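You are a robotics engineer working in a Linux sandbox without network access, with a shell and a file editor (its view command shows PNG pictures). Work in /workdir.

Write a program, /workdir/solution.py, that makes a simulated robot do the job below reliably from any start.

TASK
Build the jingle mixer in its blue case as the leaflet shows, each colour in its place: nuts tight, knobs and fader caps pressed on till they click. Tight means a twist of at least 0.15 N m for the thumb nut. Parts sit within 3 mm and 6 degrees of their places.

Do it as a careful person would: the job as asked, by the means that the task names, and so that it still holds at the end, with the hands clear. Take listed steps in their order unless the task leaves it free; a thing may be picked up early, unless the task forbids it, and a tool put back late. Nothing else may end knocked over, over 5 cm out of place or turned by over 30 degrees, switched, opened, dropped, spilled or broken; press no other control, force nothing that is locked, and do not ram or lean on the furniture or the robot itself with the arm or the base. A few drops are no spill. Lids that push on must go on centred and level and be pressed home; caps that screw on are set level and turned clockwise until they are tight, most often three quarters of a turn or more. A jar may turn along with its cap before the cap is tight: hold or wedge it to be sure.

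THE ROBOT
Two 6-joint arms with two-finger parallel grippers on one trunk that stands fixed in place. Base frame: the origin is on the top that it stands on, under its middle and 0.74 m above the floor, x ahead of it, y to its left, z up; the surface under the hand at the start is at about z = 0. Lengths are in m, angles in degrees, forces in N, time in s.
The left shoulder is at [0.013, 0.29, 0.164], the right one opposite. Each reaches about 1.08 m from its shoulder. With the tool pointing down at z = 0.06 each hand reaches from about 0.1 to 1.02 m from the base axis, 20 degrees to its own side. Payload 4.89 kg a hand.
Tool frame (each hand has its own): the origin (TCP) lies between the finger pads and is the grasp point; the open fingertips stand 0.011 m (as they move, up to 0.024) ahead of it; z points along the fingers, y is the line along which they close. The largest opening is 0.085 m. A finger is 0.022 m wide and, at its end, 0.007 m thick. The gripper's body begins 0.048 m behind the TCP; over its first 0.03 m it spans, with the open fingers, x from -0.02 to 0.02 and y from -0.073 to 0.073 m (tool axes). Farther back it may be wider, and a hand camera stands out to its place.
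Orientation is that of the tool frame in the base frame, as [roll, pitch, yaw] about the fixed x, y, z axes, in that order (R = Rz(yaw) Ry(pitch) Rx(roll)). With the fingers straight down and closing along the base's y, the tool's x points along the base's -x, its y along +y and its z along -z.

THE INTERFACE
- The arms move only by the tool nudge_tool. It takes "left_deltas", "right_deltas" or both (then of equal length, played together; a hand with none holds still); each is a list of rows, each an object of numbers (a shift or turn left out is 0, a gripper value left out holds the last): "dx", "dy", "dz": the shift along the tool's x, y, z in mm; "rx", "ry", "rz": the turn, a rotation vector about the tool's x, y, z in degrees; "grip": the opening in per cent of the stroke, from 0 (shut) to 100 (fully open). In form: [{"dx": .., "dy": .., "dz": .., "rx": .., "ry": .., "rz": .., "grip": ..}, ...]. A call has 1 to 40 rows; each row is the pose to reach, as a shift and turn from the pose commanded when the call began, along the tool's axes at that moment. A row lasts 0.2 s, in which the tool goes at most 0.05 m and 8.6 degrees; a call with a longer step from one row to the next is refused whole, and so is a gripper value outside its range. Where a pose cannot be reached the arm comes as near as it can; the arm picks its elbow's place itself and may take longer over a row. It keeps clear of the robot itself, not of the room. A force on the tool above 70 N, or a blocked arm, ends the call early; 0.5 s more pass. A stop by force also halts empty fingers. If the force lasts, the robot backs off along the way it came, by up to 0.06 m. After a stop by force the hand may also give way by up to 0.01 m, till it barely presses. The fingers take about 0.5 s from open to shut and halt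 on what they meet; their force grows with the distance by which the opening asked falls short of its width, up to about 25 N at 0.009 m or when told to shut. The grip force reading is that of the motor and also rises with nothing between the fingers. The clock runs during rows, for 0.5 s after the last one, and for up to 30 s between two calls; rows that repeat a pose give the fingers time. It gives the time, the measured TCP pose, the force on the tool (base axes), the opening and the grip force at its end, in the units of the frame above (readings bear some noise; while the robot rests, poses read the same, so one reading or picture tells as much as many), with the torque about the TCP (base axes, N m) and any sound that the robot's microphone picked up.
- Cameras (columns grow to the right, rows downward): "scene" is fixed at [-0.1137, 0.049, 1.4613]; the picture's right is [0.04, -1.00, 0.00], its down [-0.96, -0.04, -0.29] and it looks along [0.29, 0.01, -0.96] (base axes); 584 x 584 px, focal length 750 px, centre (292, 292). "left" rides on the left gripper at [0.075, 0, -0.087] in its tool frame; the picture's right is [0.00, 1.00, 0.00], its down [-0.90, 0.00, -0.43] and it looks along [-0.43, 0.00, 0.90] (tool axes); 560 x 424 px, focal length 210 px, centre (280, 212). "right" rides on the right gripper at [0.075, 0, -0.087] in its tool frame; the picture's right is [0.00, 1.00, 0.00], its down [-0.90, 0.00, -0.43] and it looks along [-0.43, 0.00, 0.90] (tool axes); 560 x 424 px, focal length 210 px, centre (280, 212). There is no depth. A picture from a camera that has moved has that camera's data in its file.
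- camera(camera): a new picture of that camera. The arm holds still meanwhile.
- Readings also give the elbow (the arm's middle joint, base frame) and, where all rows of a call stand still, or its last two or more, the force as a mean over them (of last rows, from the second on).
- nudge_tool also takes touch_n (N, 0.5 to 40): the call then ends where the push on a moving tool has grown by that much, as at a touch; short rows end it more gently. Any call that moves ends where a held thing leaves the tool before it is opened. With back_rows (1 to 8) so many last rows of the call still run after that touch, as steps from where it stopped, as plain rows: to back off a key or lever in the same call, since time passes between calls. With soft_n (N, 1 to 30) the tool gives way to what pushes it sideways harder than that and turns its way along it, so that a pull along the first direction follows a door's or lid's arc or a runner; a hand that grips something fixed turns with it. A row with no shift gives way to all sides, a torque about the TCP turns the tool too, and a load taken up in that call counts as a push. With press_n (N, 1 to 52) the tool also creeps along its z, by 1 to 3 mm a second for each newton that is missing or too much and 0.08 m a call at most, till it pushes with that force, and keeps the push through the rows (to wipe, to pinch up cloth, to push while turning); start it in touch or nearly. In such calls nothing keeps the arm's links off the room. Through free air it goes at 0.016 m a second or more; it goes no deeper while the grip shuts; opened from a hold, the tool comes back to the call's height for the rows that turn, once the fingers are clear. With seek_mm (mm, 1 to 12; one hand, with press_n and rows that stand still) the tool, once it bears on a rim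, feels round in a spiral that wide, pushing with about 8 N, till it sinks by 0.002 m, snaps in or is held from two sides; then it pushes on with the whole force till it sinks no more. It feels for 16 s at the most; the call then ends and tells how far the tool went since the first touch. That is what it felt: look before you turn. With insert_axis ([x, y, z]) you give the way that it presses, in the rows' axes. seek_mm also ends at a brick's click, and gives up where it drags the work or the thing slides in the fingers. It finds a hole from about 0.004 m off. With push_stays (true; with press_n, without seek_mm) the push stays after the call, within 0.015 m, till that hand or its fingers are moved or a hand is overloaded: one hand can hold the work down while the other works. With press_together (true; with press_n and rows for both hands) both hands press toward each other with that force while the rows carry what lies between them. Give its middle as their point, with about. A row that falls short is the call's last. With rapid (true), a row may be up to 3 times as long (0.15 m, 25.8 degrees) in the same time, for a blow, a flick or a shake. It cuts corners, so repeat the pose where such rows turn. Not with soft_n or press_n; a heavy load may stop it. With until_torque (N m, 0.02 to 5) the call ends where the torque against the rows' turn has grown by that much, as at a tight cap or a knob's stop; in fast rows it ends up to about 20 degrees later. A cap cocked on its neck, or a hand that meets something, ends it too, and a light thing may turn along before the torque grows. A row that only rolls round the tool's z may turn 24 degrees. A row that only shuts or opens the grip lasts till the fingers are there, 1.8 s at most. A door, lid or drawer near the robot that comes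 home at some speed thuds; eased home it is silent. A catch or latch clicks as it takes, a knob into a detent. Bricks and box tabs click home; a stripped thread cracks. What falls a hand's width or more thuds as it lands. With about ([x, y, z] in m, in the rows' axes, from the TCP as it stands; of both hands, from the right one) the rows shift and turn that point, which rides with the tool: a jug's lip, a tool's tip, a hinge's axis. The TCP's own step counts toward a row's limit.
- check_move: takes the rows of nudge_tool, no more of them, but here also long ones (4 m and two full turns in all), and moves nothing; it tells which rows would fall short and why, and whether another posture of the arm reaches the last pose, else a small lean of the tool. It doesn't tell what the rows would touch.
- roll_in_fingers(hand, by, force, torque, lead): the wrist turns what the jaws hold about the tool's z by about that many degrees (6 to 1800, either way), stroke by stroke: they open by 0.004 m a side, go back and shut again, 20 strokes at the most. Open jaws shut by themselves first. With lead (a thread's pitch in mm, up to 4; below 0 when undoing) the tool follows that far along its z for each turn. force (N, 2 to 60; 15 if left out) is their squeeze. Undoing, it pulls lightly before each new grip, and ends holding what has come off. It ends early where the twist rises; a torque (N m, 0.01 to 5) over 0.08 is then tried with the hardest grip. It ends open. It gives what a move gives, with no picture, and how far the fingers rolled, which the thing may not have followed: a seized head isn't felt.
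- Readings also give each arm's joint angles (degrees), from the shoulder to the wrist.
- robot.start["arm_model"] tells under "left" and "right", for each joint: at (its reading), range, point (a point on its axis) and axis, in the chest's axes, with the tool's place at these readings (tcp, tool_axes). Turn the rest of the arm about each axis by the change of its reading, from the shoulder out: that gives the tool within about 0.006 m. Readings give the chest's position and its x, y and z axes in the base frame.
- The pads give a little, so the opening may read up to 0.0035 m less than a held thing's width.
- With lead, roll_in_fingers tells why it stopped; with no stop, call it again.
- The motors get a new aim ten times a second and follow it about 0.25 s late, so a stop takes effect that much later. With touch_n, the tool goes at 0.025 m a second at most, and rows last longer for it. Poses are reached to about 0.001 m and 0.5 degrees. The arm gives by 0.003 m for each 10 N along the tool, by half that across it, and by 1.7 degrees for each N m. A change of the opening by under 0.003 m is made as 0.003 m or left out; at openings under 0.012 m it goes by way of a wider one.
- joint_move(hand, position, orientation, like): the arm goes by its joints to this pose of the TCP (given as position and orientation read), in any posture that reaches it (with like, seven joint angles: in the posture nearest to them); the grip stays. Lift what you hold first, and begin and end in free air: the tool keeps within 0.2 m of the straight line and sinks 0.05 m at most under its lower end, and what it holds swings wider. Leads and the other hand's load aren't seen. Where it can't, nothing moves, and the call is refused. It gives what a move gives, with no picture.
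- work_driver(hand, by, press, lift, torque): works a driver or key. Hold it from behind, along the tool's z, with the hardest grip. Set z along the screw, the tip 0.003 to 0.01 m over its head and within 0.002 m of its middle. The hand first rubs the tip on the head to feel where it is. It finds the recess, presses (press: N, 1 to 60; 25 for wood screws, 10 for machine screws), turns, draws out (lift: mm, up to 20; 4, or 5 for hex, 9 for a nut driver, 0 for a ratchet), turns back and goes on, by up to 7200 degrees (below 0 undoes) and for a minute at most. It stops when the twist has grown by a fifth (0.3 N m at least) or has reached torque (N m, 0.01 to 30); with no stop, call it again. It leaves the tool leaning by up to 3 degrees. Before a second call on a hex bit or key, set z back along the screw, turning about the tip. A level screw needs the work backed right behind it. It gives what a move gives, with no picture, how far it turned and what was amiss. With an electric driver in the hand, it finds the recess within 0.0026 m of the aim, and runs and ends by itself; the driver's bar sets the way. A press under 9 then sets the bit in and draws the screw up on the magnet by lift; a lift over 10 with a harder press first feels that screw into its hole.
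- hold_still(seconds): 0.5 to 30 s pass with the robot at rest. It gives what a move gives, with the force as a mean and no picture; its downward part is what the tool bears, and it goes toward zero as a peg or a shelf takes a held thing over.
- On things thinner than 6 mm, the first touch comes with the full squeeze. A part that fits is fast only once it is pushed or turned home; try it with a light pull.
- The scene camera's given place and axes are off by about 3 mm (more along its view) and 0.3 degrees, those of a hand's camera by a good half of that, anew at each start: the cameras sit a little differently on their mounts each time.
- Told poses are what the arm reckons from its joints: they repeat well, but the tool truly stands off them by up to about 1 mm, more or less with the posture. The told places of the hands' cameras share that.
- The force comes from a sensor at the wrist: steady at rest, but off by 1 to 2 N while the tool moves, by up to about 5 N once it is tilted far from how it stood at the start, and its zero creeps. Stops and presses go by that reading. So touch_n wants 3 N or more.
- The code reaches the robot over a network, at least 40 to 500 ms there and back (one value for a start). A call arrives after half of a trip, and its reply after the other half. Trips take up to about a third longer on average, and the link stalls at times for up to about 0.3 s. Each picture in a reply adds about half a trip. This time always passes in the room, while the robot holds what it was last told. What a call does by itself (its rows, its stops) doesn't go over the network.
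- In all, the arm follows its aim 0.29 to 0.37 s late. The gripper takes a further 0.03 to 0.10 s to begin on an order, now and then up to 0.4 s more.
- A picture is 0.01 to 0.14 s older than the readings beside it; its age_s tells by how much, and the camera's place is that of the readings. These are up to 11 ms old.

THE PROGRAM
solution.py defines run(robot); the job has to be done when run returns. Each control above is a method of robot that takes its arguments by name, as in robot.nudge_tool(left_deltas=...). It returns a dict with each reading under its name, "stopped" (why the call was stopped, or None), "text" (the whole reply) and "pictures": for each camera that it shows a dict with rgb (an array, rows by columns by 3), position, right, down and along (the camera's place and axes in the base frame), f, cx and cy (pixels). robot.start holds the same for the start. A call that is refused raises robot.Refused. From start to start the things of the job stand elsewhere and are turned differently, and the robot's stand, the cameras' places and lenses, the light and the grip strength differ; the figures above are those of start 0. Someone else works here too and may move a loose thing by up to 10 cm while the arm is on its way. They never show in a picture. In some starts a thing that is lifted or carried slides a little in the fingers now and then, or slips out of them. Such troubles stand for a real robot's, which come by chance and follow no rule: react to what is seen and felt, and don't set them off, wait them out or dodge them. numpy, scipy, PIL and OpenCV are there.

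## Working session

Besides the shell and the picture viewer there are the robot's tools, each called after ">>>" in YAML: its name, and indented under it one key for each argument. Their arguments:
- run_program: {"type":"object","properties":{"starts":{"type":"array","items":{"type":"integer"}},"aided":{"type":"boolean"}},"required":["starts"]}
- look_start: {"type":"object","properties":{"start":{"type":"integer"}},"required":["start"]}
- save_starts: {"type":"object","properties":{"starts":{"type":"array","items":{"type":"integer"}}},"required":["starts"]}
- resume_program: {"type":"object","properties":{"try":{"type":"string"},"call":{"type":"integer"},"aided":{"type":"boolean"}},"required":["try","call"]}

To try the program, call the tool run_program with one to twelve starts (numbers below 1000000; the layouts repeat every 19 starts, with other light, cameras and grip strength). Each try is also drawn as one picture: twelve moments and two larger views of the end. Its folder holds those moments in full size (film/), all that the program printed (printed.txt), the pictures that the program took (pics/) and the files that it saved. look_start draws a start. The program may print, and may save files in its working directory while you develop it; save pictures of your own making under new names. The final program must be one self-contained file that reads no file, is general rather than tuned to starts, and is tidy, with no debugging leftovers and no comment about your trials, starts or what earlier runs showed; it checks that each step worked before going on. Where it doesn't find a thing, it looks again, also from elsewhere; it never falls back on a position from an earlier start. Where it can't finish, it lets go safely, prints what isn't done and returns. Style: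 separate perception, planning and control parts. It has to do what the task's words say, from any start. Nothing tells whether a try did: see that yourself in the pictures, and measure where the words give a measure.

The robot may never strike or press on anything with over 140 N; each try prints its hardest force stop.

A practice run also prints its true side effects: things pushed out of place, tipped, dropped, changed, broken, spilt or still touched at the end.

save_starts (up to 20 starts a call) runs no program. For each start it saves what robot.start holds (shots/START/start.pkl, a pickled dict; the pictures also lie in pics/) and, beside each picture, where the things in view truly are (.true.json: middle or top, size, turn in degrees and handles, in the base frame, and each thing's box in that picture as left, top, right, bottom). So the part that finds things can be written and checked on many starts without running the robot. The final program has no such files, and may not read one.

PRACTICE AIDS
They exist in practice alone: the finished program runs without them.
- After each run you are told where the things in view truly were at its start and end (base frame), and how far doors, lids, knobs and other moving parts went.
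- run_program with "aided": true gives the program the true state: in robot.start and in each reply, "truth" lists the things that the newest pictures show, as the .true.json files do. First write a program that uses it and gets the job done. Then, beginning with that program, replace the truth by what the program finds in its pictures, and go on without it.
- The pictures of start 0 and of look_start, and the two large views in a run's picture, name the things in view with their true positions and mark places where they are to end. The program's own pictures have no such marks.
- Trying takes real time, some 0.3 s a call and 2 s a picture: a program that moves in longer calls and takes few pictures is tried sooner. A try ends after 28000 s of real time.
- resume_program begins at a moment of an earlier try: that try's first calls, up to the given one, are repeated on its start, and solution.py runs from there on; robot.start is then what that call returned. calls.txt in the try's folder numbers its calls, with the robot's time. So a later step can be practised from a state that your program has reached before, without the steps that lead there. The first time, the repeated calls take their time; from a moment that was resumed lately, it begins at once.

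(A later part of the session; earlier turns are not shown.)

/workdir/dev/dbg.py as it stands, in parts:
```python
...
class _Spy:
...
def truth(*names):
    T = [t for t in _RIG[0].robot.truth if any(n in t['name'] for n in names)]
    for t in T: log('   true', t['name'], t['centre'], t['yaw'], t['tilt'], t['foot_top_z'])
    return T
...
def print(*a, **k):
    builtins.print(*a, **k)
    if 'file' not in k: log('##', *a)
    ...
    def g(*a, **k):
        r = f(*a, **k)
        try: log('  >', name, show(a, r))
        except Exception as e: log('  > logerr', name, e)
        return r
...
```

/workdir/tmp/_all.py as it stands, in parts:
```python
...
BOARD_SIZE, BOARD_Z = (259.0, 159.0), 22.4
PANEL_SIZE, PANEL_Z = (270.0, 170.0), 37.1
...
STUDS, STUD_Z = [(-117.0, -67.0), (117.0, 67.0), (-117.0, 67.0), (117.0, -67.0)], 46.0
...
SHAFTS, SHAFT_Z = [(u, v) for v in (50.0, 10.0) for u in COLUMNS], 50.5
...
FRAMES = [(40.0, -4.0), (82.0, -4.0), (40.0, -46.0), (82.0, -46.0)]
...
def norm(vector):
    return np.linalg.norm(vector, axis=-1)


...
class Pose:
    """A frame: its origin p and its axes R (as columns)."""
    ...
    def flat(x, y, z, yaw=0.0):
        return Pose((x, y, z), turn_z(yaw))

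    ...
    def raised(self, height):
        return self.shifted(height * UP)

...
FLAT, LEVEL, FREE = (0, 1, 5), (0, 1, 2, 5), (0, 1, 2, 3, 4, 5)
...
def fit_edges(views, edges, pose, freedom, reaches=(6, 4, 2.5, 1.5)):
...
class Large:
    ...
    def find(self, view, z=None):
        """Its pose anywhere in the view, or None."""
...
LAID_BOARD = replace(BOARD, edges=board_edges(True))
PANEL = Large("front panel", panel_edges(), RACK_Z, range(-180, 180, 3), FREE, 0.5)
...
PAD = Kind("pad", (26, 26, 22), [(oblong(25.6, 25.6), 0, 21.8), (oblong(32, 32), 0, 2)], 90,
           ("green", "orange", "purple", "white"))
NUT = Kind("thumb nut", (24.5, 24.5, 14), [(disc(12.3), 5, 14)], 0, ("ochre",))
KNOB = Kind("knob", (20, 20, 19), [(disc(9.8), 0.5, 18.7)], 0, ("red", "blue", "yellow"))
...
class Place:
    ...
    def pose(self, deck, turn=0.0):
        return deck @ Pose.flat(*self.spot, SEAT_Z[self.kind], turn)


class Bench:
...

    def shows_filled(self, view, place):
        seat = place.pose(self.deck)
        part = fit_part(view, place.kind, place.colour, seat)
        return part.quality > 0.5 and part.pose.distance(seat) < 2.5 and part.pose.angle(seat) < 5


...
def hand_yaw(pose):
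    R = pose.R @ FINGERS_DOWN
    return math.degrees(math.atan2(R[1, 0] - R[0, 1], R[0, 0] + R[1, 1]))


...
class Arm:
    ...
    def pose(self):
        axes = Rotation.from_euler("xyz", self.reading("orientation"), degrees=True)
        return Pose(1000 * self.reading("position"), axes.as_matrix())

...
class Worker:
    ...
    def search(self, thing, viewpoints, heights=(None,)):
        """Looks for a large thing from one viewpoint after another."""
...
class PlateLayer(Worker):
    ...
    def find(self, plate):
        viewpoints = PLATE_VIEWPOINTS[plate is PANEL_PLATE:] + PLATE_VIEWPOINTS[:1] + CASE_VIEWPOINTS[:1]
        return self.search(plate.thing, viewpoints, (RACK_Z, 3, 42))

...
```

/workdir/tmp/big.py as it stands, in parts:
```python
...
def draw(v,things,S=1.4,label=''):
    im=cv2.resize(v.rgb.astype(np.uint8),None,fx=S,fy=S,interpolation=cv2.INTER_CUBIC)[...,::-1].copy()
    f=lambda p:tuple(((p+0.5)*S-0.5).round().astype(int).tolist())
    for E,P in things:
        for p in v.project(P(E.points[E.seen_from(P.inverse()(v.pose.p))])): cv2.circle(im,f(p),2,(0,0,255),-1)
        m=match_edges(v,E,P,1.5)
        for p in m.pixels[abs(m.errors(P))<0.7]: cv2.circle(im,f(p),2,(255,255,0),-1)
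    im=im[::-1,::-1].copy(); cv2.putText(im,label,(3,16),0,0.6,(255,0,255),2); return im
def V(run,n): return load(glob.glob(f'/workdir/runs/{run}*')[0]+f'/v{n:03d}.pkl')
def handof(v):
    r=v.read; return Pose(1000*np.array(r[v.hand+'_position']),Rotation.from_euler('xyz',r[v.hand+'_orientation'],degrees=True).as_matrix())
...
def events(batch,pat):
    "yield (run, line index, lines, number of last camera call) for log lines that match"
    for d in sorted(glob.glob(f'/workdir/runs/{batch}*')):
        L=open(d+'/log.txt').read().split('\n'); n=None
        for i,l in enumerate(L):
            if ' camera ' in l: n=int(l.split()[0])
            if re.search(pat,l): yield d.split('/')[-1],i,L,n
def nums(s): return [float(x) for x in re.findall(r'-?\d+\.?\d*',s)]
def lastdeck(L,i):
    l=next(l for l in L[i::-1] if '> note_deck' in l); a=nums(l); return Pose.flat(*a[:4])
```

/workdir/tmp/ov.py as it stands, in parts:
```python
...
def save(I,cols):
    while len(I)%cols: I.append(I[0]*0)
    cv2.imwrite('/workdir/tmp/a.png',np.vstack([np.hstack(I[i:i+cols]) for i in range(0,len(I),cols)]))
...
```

View /workdir/runs/030_start64/film.png

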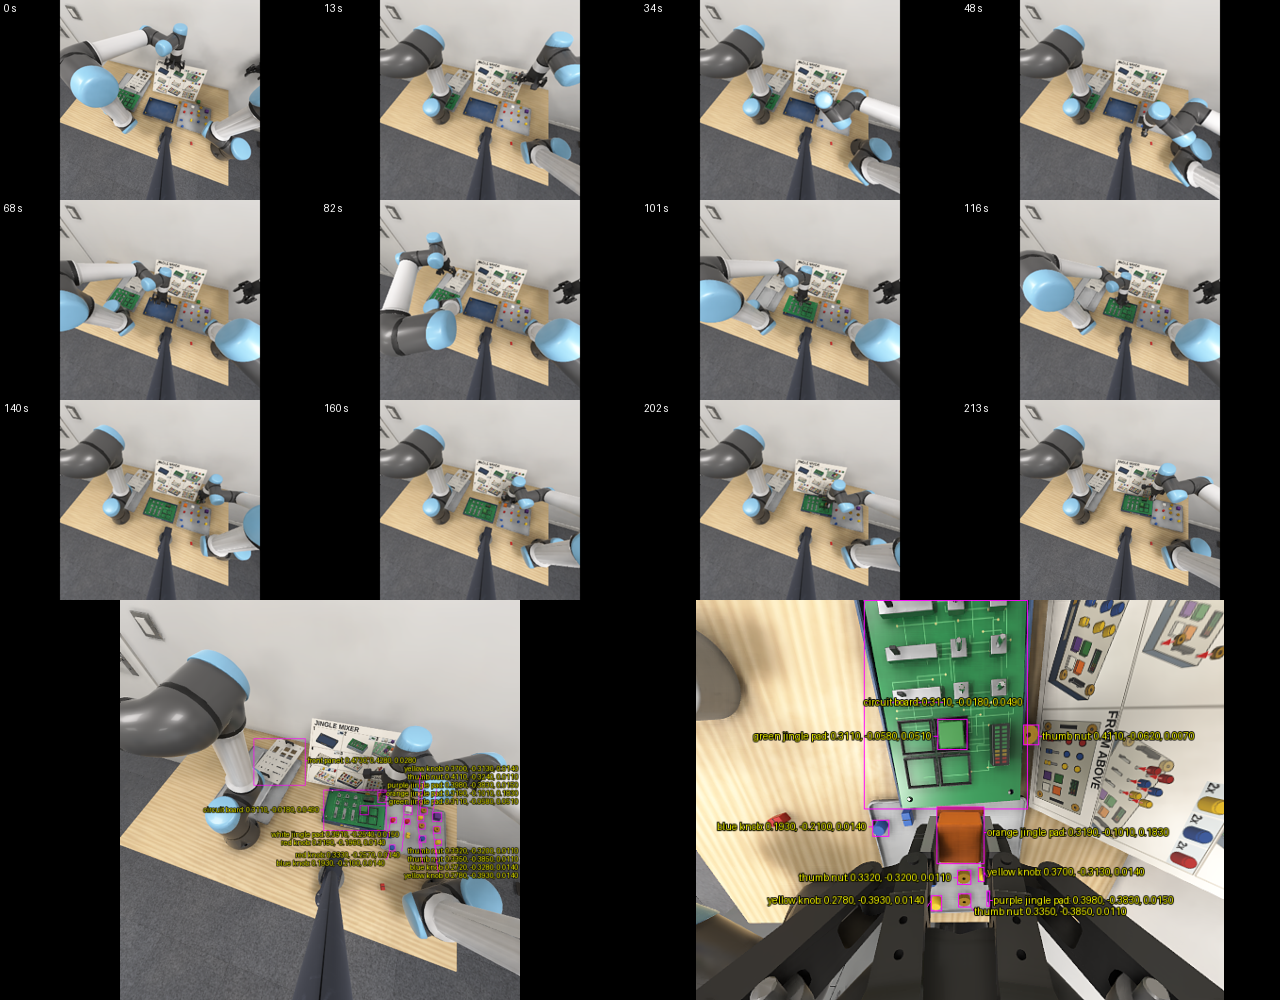

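```bash
cd /workdir/tmp; cat > t33.py <<'E'
from big import *
import sys
for b in sys.argv[2:]:
  for run,i,L,n in events(b,r"> held_shift \('"+sys.argv[1]):
    a=nums(L[i].split("',",1)[1]); rest=[]
    for l in L[i+1:i+14]:
        if '> offer' in l: rest.append('foot %.1f'%nums(l)[0])
        if 'seek_mm' in l: rest.append('SEEK '+l[l.find('went since')+25:][:28]+' z%.1f'%nums(l[l.find('}'):])[2])
        if l.startswith('##'): rest.append(l[12:40]); break
        if 'shows_filled' in l: rest.append('ok' if 'True' in l else 'NO'); break
    flag=abs(a[3])>1.2 or (len(a)>4 and max(map(abs,a[4:7]))>1.2) or any('SEEK' in r for r in rest) or rest[-1:] not in (['ok'],) and 'foot' not in (rest or [''])[-1]
    if flag: print(run,n,'est',a[3],'true',a[4:],*rest)
E
python t33.py pad 029 030; echo; python t33.py thumb 029 030; echo;  python t33.py knob 029 030; echo; python t33.py fader 029 030
```

```text
030_start51 85 est 0.4 true [0.8, -0.6, -0.2, 0.0] foot 24.7 SEEK h: [-0.0004, -0.0019, -0.002 z55.9 ok
030_start51 100 est 4.0 true [0.7, 0.0, 5.1, 2.0] the pad has slid in the fing
030_start51 133 est 5.0 true [1.0, -0.2, 7.5, 2.0] the pad has slid in the fing
030_start51 154 est -0.6 true [-0.1, -0.4, 0.3, 0.0] foot 25.7 SEEK h: [-0.004, 0.0011, -0.0029] z56.8 ok
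030_start51 176 est -0.0 true [-1.5, -0.2, -0.1, 0.0] foot 22.4 ok
030_start52 84 est 1.8 true [-0.2, -0.0, -0.3, 0.0] foot 25.2 SEEK h: [-0.0014, 0.0023, 0.0002] z56.5 ok
030_start52 114 est -0.0 true [0.4, 0.8, -0.5, 0.0] foot 24.1 SEEK h: [0.002, -0.0015, 0.0001]' z56.1 ok
030_start52 130 est 0.4 true [-1.7, 0.3, 0.3, 0.0] foot 25.9 SEEK h: [-0.0035, 0.0011, -0.0024 z55.9 ok
030_start53 89 est 0.6 true [-0.7, -0.1, -0.6, 0.0] foot 24.0 SEEK h: [-0.0029, 0.0024, 0.0002] z56.8 ok
030_start53 132 est 0.8 true [-0.1, -0.6, 0.2, 0.0] foot 25.2 SEEK h: [0.0033, -0.0015, -0.0021 z56.5 ok
030_start53 152 est -1.2 true [-1.5, -0.4, 0.4, 1.0] foot 22.3 ok
030_start54 194 est 2.2 true [-0.3, -0.6, -0.2, 0.0] foot 25.6 SEEK h: [-0.0034, 0.0002, -0.0022 z57.1 ok
030_start54 211 est 1.0 true [1.3, -0.5, -0.3, 2.0] foot 24.3 SEEK h: [-0.002, -0.0025, -0.0018 z56.2 ok
030_start56 84 est 1.0 true [-1.1, -0.0, 0.3, 0.0] foot 25.8 SEEK h: [-0.0005, 0.0031, -0.0023 z57.1 ok
030_start56 104 est 1.4 true [-0.6, -0.5, -0.1, 0.0] foot 24.9 SEEK h: [0.0034, -0.0018, -0.0021 z56.9 ok
030_start56 122 est 1.0 true [-2.1, -0.1, -0.2, 0.0] foot 25.5 SEEK h: [-0.0035, 0.0008, -0.0029 z56.5 ok
030_start56 139 est -0.6 true [-1.5, 0.2, -0.6, 1.0] the mixer is no longer where
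030_start56 156 est -1.0 true [-2.2, 0.5, 0.2, 0.0] foot 25.9 SEEK h: [0.004, -0.0005, -0.0027] z56.6 ok
030_start58 103 est 1.2 true [1.4, 0.3, 0.4, 1.0] foot 25.1 SEEK h: [-0.0035, -0.0004, -0.002 z56.3 ok
030_start59 98 est 1.6 true [0.9, -0.2, 0.5, 0.0] foot 24.8 SEEK h: [0.0019, -0.0025, -0.002] z56.8 ok
030_start59 117 est 0.8 true [1.0, -0.1, 0.0, 0.0] foot 22.7 NO
030_start59 134 est -1.2 true [-1.3, 0.3, -0.3, 0.0] foot 24.0 SEEK h: [-0.0046, -0.0007, 0.0003 z57.2 ok
030_start61 99 est 1.2 true [0.0, -0.4, 3.0, 0.0] foot 25.0 SEEK h: [0.0001, 0.0016, 0.0002]' z59.2 the pad did not go on.
030_start61 119 est -0.8 true [-1.1, -1.3, 0.1, 1.0] foot 22.3 ok
030_start61 134 est -0.0 true [-1.3, 0.5, 0.1, 0.0] foot 22.7 ok
030_start61 149 est 1.8 true [-1.5, -0.7, 3.8, 2.0] foot 29.7 SEEK h: [-0.0017, 0.0035, -0.0037 z60.6 the pad did not go on.
030_start61 169 est -1.6 true [-2.5, -0.9, -0.1, 0.0] foot 22.4 ok
030_start62 114 est -0.0 true [-0.0, -0.2, 0.4, 0.0] foot 25.4 SEEK h: [-0.0029, -0.0007, -0.002 z56.7 ok
030_start62 135 est -2.4 true [-1.4, 0.2, 0.1, 1.0] the pad has slid in the fing
030_start64 105 est 0.6 true [-0.3, -0.4, 3.9, 1.0] foot 29.6 SEEK h: [0.0021, -0.0016, 0.0]'] z60.4 the pad did not go on.
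030_start66 84 est -6.4 true [-1.3, -0.6, 0.1, 1.0] the pad has slid in the fing
030_start66 101 est 0.2 true [-1.4, -0.1, 0.5, 0.0] foot 25.2 SEEK h: [-0.0002, 0.0019, -0.0021 z57.2 ok
030_start66 116 est 2.0 true [-1.0, -1.0, 3.1, 0.0] foot 29.7 SEEK h: [0.0034, 0.0016, -0.0033] z60.5 the pad did not go on.
030_start66 154 est -0.2 true [-0.6, -0.4, -0.1, 0.0] foot 24.3 SEEK h: [-0.0029, -0.0004, 0.0003 z56.4 ok
030_start66 170 est -1.6 true [-2.0, -0.4, 0.5, 0.0] foot 22.4 ok

030_start51 225 est -0.2 true [-1.4, -0.3, -0.7, 0.0] foot 43.1
030_start52 184 est 0.2 true [0.5, -0.5, 0.1, 0.0] foot 46.1 SEEK h: [0.0001, -0.0018, -0.0029 z70.6
030_start52 254 est 0.8 true [0.2, -1.5, -0.2, 1.0] foot 45.0 SEEK h: [-0.0001, -0.0007, -0.002 z70.4
030_start53 204 est 1.4 true [-0.4, -0.4, -0.1, 1.0] foot 42.9
030_start53 238 est -0.0 true [-0.7, 0.3, -0.3, 1.0] foot 45.9 SEEK h: [-0.0019, 0.0016, -0.0033 z70.1
030_start53 305 est 0.4 true [-1.0, 0.0, -0.5, 1.0] foot 45.6 SEEK h: [0.0021, 0.0016, -0.0037] z69.1
030_start55 184 est 1.4 true [0.8, 0.4, -0.3, 1.0] foot 45.6 SEEK h: [-0.0002, -0.0003, -0.002 z70.6
030_start56 209 est -0.4 true [-2.3, -0.5, -0.5, 0.0] the mixer is no longer where
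030_start56 226 est -0.4 true [-2.5, 0.1, -0.8, 0.0] foot 45.5 SEEK h: [0.0018, -0.0007, -0.0032 z70.5
030_start56 271 est -0.0 true [-2.1, 0.2, -0.4, 1.0] foot 42.7
030_start56 304 est 0.6 true [-2.0, 0.2, -0.3, 0.0] foot 42.8
030_start56 340 est 0.4 true [-1.9, -0.4, 0.3, 1.0] foot 46.1 SEEK h: [0.0012, 0.0003, -0.003]' z70.3
030_start58 189 est 2.0 true [0.2, -0.1, -0.6, 1.0] foot 45.9 SEEK h: [-0.0003, -0.0022, -0.003 z70.6
030_start58 268 est 1.2 true [0.6, 0.5, -0.3, 0.0] foot 45.4 SEEK h: [-0.0003, -0.0008, -0.002 z69.9
030_start59 217 est 2.6 true [0.5, 0.5, 3.4, 0.0] the thumb nut has slid in th
030_start61 271 est 0.6 true [0.6, 0.1, 0.3, 2.0] foot 46.1 SEEK h: [-0.003, 0.0001, -0.0035] z69.4
030_start66 221 est 0.2 true [-0.4, 0.2, -0.3, 1.0] foot 45.9 SEEK h: [0.0015, -0.0005, -0.003] z70.7
030_start66 255 est 0.6 true [-0.2, 0.2, 0.4, 0.0] foot 46.3 SEEK h: [-0.0028, 0.0001, -0.0032 z71.0
030_start66 290 est 0.2 true [-1.4, 0.2, 0.0, 0.0] foot 45.2 SEEK h: [-0.0023, 0.0001, -0.001] z69.4
030_start66 327 est 1.4 true [-0.8, 0.1, 2.1, 0.0] foot 48.2 SEEK h: [-0.003, -0.0003, -0.003] z73.2 the thumb nut did not go on.

030_start51 397 est -1.0 true [0.1, -0.2, -2.6, 0.0] foot 37.3 ok
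030_start52 365 est -1.2 true [-1.0, -1.3, -0.8, 0.0] foot 39.1 ok
030_start52 380 est -1.0 true [-0.4, -0.5, -0.8, 1.0] foot 49.2 SEEK h: [0.0005, -0.0031, 0.0002] z69.4 ok
030_start52 396 est -0.0 true [0.0, -1.0, -0.8, 0.0] foot 50.7 SEEK h: [-0.0006, -0.0016, -0.012 z71.0 ok
030_start52 411 est -0.6 true [-0.9, -1.4, 0.0, 0.0] foot 39.2 ok
030_start53 343 est 0.2 true [-1.1, -0.3, 0.2, 0.0] foot 49.2 SEEK h: [-0.0016, -0.002, 0.0001] z72.1 ok
030_start56 389 est -0.2 true [-3.1, 0.2, -0.4, 0.0] the mixer is no longer where
030_start56 406 est -0.4 true [-2.1, 0.1, -1.1, 2.0] foot 38.8 ok
030_start56 421 est 0.2 true [-2.9, -0.3, -0.5, 0.0] the mixer is no longer where
030_start56 438 est -0.6 true [-2.0, 0.2, -0.5, 0.0] the mixer is no longer where
030_start56 455 est 0.2 true [-2.6, -0.3, -0.7, 1.0] foot 38.7 ok
030_start56 470 est -0.4 true [-3.0, -0.0, -0.5, 0.0] foot 39.1 ok
030_start56 485 est -1.4 true [-3.2, -0.1, -0.5, 0.0] foot 39.3
030_start56 503 est 0.4 true [-2.3, -0.4, -0.3, 0.0] the mixer is no longer where
030_start56 520 est -0.8 true [-3.0, -0.6, -1.7, 1.0] the mixer is no longer where
030_start56 537 est -0.2 true [-2.3, 0.6, -0.6, 1.0] the mixer is no longer where
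030_start56 554 est -0.6 true [-1.8, -0.3, -0.4, 0.0] the mixer is no longer where
030_start56 571 est -0.4 true [-2.3, 0.5, -0.8, 2.0] the mixer is no longer where
030_start56 588 est -0.2 true [-2.8, -0.2, -0.8, 2.0] the mixer is no longer where
030_start58 338 est 0.2 true [-0.9, 0.1, -0.8, 0.0] foot 50.3 SEEK h: [-0.0023, -0.0004, -0.012 z67.7 ok
030_start58 353 est 0.8 true [-0.7, 0.1, -0.3, 1.0] the mixer is no longer where
030_start58 370 est 0.8 true [-1.2, 0.4, -0.1, 0.0] foot 51.1 SEEK h: [-0.0033, -0.0001, -0.012 z68.0 ok
030_start58 385 est 0.6 true [-0.4, 0.3, -0.6, 0.0] foot 50.2 SEEK h: [-0.0027, 0.0, -0.0129]', z68.0 ok
030_start58 400 est 1.0 true [-1.1, -0.2, -0.3, 1.0] foot 49.7 SEEK h: [-0.0001, -0.0029, 0.0004 z72.6 NO
030_start58 426 est 0.4 true [-1.1, 0.6, -0.2, 0.0] foot 50.9 SEEK h: [-0.0027, -0.0015, -0.012 z68.6 NO
030_start58 447 est 0.2 true [-0.4, 0.6, -1.1, 0.0] foot 50.0 SEEK h: [-0.0023, -0.0009, -0.012 z67.7 ok
030_start61 390 est 0.8 true [-0.2, -0.3, -0.2, 0.0] foot 49.6 SEEK h: [-0.0029, -0.0012, -0.000 z69.4 ok
030_start66 383 est 0.4 true [-1.0, -0.1, -0.2, 0.0] foot 49.9 SEEK h: [-0.0009, -0.0034, 0.0002 z70.0 ok
030_start66 399 est 0.2 true [-0.9, -0.3, -0.2, 0.0] foot 50.4 SEEK h: [-0.0012, -0.0013, -0.011 z68.4 ok
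030_start66 416 est 0.6 true [-1.6, 0.4, 0.2, 0.0] foot 51.2 SEEK h: [-0.0015, -0.0015, -0.011 z70.3 ok
030_start66 432 est -0.0 true [-1.7, 0.4, -0.0, 0.0] foot 39.7 ok
030_start66 447 est -0.0 true [-1.3, -0.0, -0.2, 1.0] foot 49.1 SEEK h: [-0.0007, -0.0028, 0.0002 z68.9 ok
030_start66 474 est -0.0 true [-1.2, 0.1, 0.1, 0.0] foot 51.2 SEEK h: [-0.0015, -0.0019, -0.011 z69.6 ok

030_start51 485 est -0.0 true [] foot 47.8 SEEK h: [0.0011, -0.0005, -0.0094 z65.9 ok
030_start51 528 est 1.4 true [] foot 39.4 ok
030_start53 464 est -0.0 true [] foot 46.8 SEEK h: [0.0004, -0.0009, -0.0094 z65.3 ok
030_start53 520 est 0.6 true [] the mixer is no longer where
030_start55 426 est 1.6 true [] foot 39.4 ok
030_start55 468 est 1.4 true [] foot 39.1 ok
030_start58 473 est -1.6 true [] foot 47.6 SEEK h: [-0.001, -0.0014, -0.0094 z65.9 ok
030_start58 488 est 0.6 true [] the mixer is no longer where
030_start58 509 est 1.2 true [] the mixer is no longer where
030_start58 531 est 0.4 true [] foot 47.0 SEEK h: [-0.0002, -0.0003, -0.000 z66.4 ok
030_start58 560 est 0.8 true [] the mixer is no longer where
030_start58 580 est 1.4 true [] foot 39.4 ok
030_start59 498 est 1.6 true [] foot 39.1 ok
030_start61 538 est 1.8 true [] foot 40.9 ok
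030_start62 473 est -1.6 true [] foot 38.4 ok
030_start66 554 est -0.6 true [] the mixer is no longer where
```

```bash
cd /workdir/tmp; python - <<'E'
from big import *
v=V('030_start56',84)
for t in v.truth[:3]: print(t)
E
cat > t34.py <<'E'
from big import *
import sys,collections
KN={'pad':(PAD,FRAMES,'circuit board'),'thumb nut':(NUT,STUDS,'circuit board'),'knob':(KNOB,SHAFTS,'circuit board')}
R=collections.defaultdict(list)
for b in sys.argv[1:]:
  for run,i,L,n in events(b,r"> held_shift \('(pad|thumb|knob)"):
    name=re.search(r"'([a-z ]*)'",L[i]).group(1); k,S,ref=KN[name]
    a=nums(L[i].split("',",1)[1])
    if 'note_deck (True' not in L[i+1] or len(a)<7 or abs(a[6])>1.6: continue
    deck=Pose.flat(*nums(L[i+1])[:4]); v=V(run,n); H=handof(v)
    est=H(a[:3]); spot=min(S,key=lambda s:norm(deck((*s,0))[:2]-est[:2]))
    t=tr(v,ref)[0]; tb=1000*np.array(t['centre']); tp=min((1000*np.array(t['centre']) for t in v.truth if name.split()[-1] in t['name']),key=lambda p:norm(p-est))
    e_part=(tp-est)*(1,1,0)@H.R; e_deck=(tb-deck.p)*(1,1,0)@H.R
    R[run,name].append([*e_part[:2],*e_deck[:2],*(e_part-e_deck)[:2],a[3]])
for key,r in R.items():
    r=np.array(r); print(key,len(r),'mean',r.mean(0).round(1),'sd',r.std(0).round(1))
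for name in KN:
    r=np.vstack([x for k,x in R.items() if k[1]==name]); print(name,r.mean(0).round(2),r.std(0).round(2),'corrected',(r[:,4]-0.8*r[:,6]).mean().round(2),(r[:,4]-0.8*r[:,6]).std().round(2),'corr',np.corrcoef(r[:,4],r[:,6])[0,1].round(2))
E
python t34.py 030; grep -h calibrate_mount ../runs/030*/log.txt | awk 'NR%2==1'
```

```text
{'name': 'circuit board', 'centre': [0.27, 0.06, 0.036], 'size': [0.259, 0.159, 0.031], 'yaw': -90.0, 'tilt': 0, 'foot_top_z': [0.02, 0.051]}
{'name': 'front panel', 'centre': [0.553, 0.383, 0.027], 'size': [0.27, 0.17, 0.025], 'yaw': -106.0, 'tilt': 7, 'foot_top_z': [0.0, 0.054]}
{'name': 'green jingle pad', 'centre': [0.265, 0.019, 0.053], 'size': [0.032, 0.032, 0.022], 'yaw': 90.0, 'tilt': 0, 'foot_top_z': [0.042, 0.064]}
('030_start51', 'pad') 4 mean [ 0.1 -0.2 -0.4 -0.7  0.4  0.5  0.2] sd [1.  0.4 0.9 0.4 0.6 0.8 0.5]
('030_start51', 'thumb nut') 4 mean [-0.1 -0.  -0.4  1.4  0.2 -1.4  0.2] sd [0.8 0.2 1.  0.5 0.4 0.3 0.3]
('030_start51', 'knob') 5 mean [-0.3 -0.1 -0.6  0.8  0.3 -0.9  0.3] sd [0.4 0.2 0.1 0.7 0.4 0.8 0.2]
('030_start52', 'pad') 4 mean [-0.6  0.2 -0.6  0.4 -0.  -0.2  0.4] sd [0.8 0.4 0.6 0.3 0.7 0.2 0.8]
('030_start52', 'thumb nut') 4 mean [ 0.  -1.   0.  -0.3 -0.  -0.7  0.4] sd [0.4 0.3 0.7 0.3 0.4 0.2 0.3]
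('030_start52', 'knob') 6 mean [-0.5 -1.   0.6 -0.9 -1.2 -0.1 -0.6] sd [0.4 0.3 0.4 0.6 0.2 0.6 0.5]
('030_start53', 'pad') 4 mean [-0.5 -0.4  0.1 -0.5 -0.6  0.   0.3] sd [0.6 0.2 0.2 0.2 0.6 0.3 0.9]
('030_start53', 'thumb nut') 4 mean [-0.6 -0.2 -0.9 -0.   0.2 -0.1  0.5] sd [0.3 0.3 0.8 0.9 1.  0.6 0.5]
('030_start53', 'knob') 6 mean [-0.9  0.1 -1.   0.3  0.1 -0.2  0.5] sd [0.1 0.3 0.4 0.3 0.5 0.3 0.3]
('030_start54', 'pad') 4 mean [ 0.2 -0.2 -0.2 -0.5  0.5  0.3  0.9] sd [0.8 0.4 0.1 0.3 0.8 0.2 0.8]
('030_start55', 'pad') 4 mean [ 0.1  0.1  0.  -0.2  0.1  0.2  0.4] sd [0.3 0.2 0.1 0.3 0.3 0.5 0.6]
('030_start55', 'thumb nut') 4 mean [ 0.2  0.1  0.  -0.8  0.2  0.9  0.5] sd [0.5 0.2 0.6 0.6 0.1 0.7 0.5]
('030_start55', 'knob') 6 mean [-0.5  0.2  0.  -0.4 -0.6  0.6 -0.2] sd [0.3 0.4 0.3 0.3 0.4 0.7 0.4]
('030_start56', 'pad') 4 mean [-1.5 -0.  -0.3  0.6 -1.2 -0.6  0.6] sd [0.7 0.4 0.7 0.8 1.3 0.7 0.9]
('030_start56', 'thumb nut') 4 mean [-2.1  0.1 -2.7 -1.3  0.6  1.3  0.2] sd [0.2 0.2 1.1 1.2 1.3 1.2 0.4]
('030_start56', 'knob') 4 mean [-2.7 -0.1 -2.2 -1.4 -0.5  1.2 -0.5] sd [0.5 0.1 0.6 0.9 1.  0.9 0.6]
('030_start58', 'pad') 4 mean [ 0.7  0.2  0.5 -0.7  0.2  0.9  0.1] sd [0.6 0.  0.2 1.  0.8 1.  0.8]
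('030_start58', 'thumb nut') 4 mean [ 0.2  0.1  1.   0.3 -0.8 -0.2  1. ] sd [0.3 0.3 0.7 0.5 0.7 0.8 0.7]
('030_start58', 'knob') 6 mean [-0.8  0.3  1.1  1.1 -2.  -0.8  0.5] sd [0.3 0.3 0.5 0.5 0.4 0.7 0.3]
('030_start59', 'pad') 4 mean [ 0.3  0.  -0.2 -0.3  0.6  0.3  0.3] sd [1.  0.2 0.4 0.1 0.9 0.3 1. ]
('030_start59', 'thumb nut') 4 mean [-0.1  0.2  0.3  0.4 -0.4 -0.2  0.7] sd [0.6 0.3 0.9 0.7 0.5 0.4 0.3]
('030_start59', 'knob') 6 mean [ 0.   0.1  0.1  0.2 -0.  -0.1  0.3] sd [0.5 0.3 0.5 0.4 0.4 0.3 0.7]
('030_start61', 'pad') 4 mean [-1.5 -0.5 -0.7 -0.3 -0.8 -0.3 -0.4] sd [0.6 0.7 0.3 0.7 0.5 0.7 1. ]
('030_start61', 'thumb nut') 4 mean [ 0.4  0.2 -0.2  1.6  0.6 -1.4  0.6] sd [0.2 0.3 0.7 0.3 0.5 0.3 0.1]
('030_start61', 'knob') 6 mean [-0.4  0.1 -0.1  1.  -0.4 -0.9  0.2] sd [0.3 0.3 0.4 0.4 0.5 0.6 0.4]
('030_start62', 'pad') 4 mean [ 0.3 -0.1 -0.1 -0.7  0.4  0.6 -0. ] sd [0.4 0.2 0.5 0.2 0.3 0.3 0.2]
('030_start62', 'thumb nut') 4 mean [ 0.6 -0.2 -0.6 -0.1  1.1 -0.1  0.8] sd [0.5 0.2 0.2 0.4 0.6 0.4 0.1]
('030_start62', 'knob') 6 mean [-0.  -0.1 -0.5 -0.1  0.4 -0.   0.5] sd [0.3 0.2 0.5 0.4 0.7 0.3 0.4]
('030_start64', 'pad') 1 mean [-0.2 -0.2 -0.7  0.7  0.5 -0.9 -0.2] sd [0. 0. 0. 0. 0. 0. 0.]
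('030_start66', 'pad') 4 mean [-1.2 -0.4  0.2 -0.  -1.4 -0.3 -0.6] sd [0.5 0.2 0.4 0.4 0.9 0.4 0.7]
('030_start66', 'thumb nut') 4 mean [-0.7 -0.  -0.1 -0.4 -0.6  0.4  0.3] sd [0.4 0.3 0.6 0.5 0.5 0.5 0.2]
('030_start66', 'knob') 6 mean [-1.3  0.1  0.3  0.2 -1.6 -0.1  0.2] sd [0.3 0.3 0.4 0.7 0.6 0.7 0.2]
pad [-0.33 -0.13 -0.16 -0.24 -0.17  0.11  0.2 ] [1.01 0.42 0.57 0.67 1.01 0.71 0.87] corrected -0.32 0.87 corr 0.52
thumb nut [-0.22 -0.06 -0.34  0.08  0.12 -0.14  0.53] [0.86 0.43 1.2  1.05 0.9  1.03 0.46] corrected -0.3 0.92 corr 0.14
knob [-0.69 -0.04 -0.14  0.11 -0.55 -0.16  0.15] [0.76 0.46 0.92 0.91 0.94 0.86 0.57] corrected -0.67 0.95 corr 0.21
  > calibrate_mount [-1.14 -0.1  -3.61  0.11 -0.05  0.29]
  > calibrate_mount [-0.57  0.02  2.15 -0.1   0.02  0.05]
  > calibrate_mount [-1.37 -1.24 -2.32 -0.04  0.06  0.17]
  > calibrate_mount [-0.36 -1.    1.72 -0.09 -0.15 -0.11]
  > calibrate_mount [ 1.49 -0.24  0.14  0.   -0.03 -0.03]
  > calibrate_mount [-1.38  0.87  3.19 -0.03 -0.15  0.2 ]
  > calibrate_mount [-1.63 -1.21  5.35  0.12  0.11 -0.01]
  > calibrate_mount [ 0.1  -1.07  1.48 -0.11  0.04  0.01]
  > calibrate_mount [ 1.97  1.41  2.11 -0.19  0.27  0.24]
  > calibrate_mount [ 1.27  1.66 -2.88 -0.05 -0.05 -0.17]
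  > calibrate_mount [-0.48  1.39 -0.11  0.    0.09  0.03]
  > calibrate_mount [0.64 0.01 0.84 0.02 0.   0.09]
```

```bash
cd /workdir/tmp; cat > t35.py <<'E'
from big import *
I=[]
for run,i,L,n in events('030',r"> note_deck \(False"):
    v=V(run,n); deck=lastdeck(L,i)
    top=PANEL if any('front panel' in l for l in L[:i]) else LAID_BOARD; z=PANEL_Z if top is PANEL else BOARD_Z
    f=fit_edges([v],top.edges,deck.raised(z),FLAT,(5,3,2,1.5)); g=fit_edges([v],top.edges,deck.raised(z),LEVEL,(5,3,2,1.5)); h=fit_edges([v],top.edges,deck.raised(z),FREE,(5,3,2,1.5))
    print(run,n,top.name,round(hand_yaw(handof(v))),f'{f.share:.2f} {f.count}',(f.pose.p-deck.p).round(1),f'| {g.share:.2f} {g.count}',(g.pose.p-deck.p).round(1),f'| {h.share:.2f} {h.count}',(h.pose.p-deck.p).round(1),round(h.pose.tilt,2))
    if (run[-2:],n) in (('56',139),('56',503),('58',353),('53',520)): I.append(draw(v,[(top.edges,f.pose)],label=f'{run} {n}'))
save(I,2)
E
python t35.py
```

```text
030_start53 520 front panel 180 0.28 117 [-0.4  0.3 37.1] | 0.50 211 [ 0.1  0.1 35.6] | 0.49 207 [ 0.1  0.2 35.6] 0.18
030_start56 139 circuit board -90 0.29 85 [ 1.   0.1 22.4] | 0.58 173 [ 1.6  0.4 20.4] | 0.62 186 [ 1.7  0.3 20.8] 0.71
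030_start56 209 front panel 105 0.31 61 [ 0.1 -1.  37.1] | 0.70 138 [-0.5 -1.1 35.3] | 0.69 137 [-0.7 -1.  34.9] 0.32
030_start56 389 front panel 60 0.31 82 [ 1.2 -0.2 37.1] | 0.63 166 [ 0.8  0.  35. ] | 0.65 171 [ 0.8  0.  35. ] 0.16
030_start56 421 front panel 44 0.33 105 [ 0.3  0.9 37.1] | 0.71 229 [ 0.   0.6 35.1] | 0.72 232 [ 0.   0.7 35.1] 0.11
030_start56 438 front panel 44 0.30 96 [ 0.1  0.2 37.1] | 0.72 231 [-0.  -0.1 35.3] | 0.72 231 [-0.1 -0.  35.3] 0.07
030_start56 491 front panel 89 0.23 64 [ 0.   0.6 37.1] | 0.63 176 [-0.7  0.8 35.1] | 0.63 177 [-0.7  0.8 35. ] 0.03
030_start56 503 front panel 45 0.32 112 [ 0.3 -0.3 37.1] | 0.71 255 [-0.3 -0.6 35.1] | 0.70 251 [-0.3 -0.5 35. ] 0.12
030_start56 520 front panel 45 0.31 110 [ 0.2 -0.2 37.1] | 0.71 256 [-0.3 -0.5 35.2] | 0.71 254 [-0.3 -0.5 35.1] 0.15
030_start56 537 front panel 44 0.30 108 [-0.3  0.  37.1] | 0.71 254 [-0.6 -0.3 35.3] | 0.71 254 [-0.6 -0.2 35.2] 0.1
030_start56 554 front panel 44 0.30 108 [-0.4 -0.2 37.1] | 0.70 253 [-0.7 -0.5 35.4] | 0.71 256 [-0.7 -0.4 35.4] 0.12
030_start56 571 front panel 44 0.32 113 [-0.3 -0.1 37.1] | 0.71 255 [-0.6 -0.4 35.4] | 0.72 256 [-0.7 -0.3 35.4] 0.1
030_start56 588 front panel 45 0.31 109 [-0.4 -0.2 37.1] | 0.71 252 [-0.7 -0.4 35.4] | 0.70 250 [-0.7 -0.3 35.4] 0.15
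030_start58 353 front panel 45 0.31 98 [ 0.7 -0.2 37.1] | 0.72 231 [ 0.5  0.2 35.5] | 0.73 233 [ 0.5  0.3 35.6] 0.17
030_start58 488 front panel -180 0.30 114 [ 1.  -0.8 37.1] | 0.49 188 [ 0.8 -0.7 35.8] | 0.48 187 [ 0.8 -0.6 35.8] 0.09
030_start58 509 front panel -180 0.30 117 [ 0.4  1.  37.1] | 0.48 186 [ 0.2  1.2 36. ] | 0.48 186 [ 0.2  1.2 36. ] 0.09
030_start58 560 front panel 0 0.33 105 [-0.2 -0.8 37.1] | 0.40 126 [ 0.1 -0.2 35.9] | 0.40 125 [-0.1 -0.1 35.1] 0.98
030_start66 554 front panel 180 0.31 132 [ 0.2 -0.3 37.1] | 0.46 197 [ 0.1 -0.1 36.2] | 0.47 198 [ 0.1 -0.  36.2] 0.04
```

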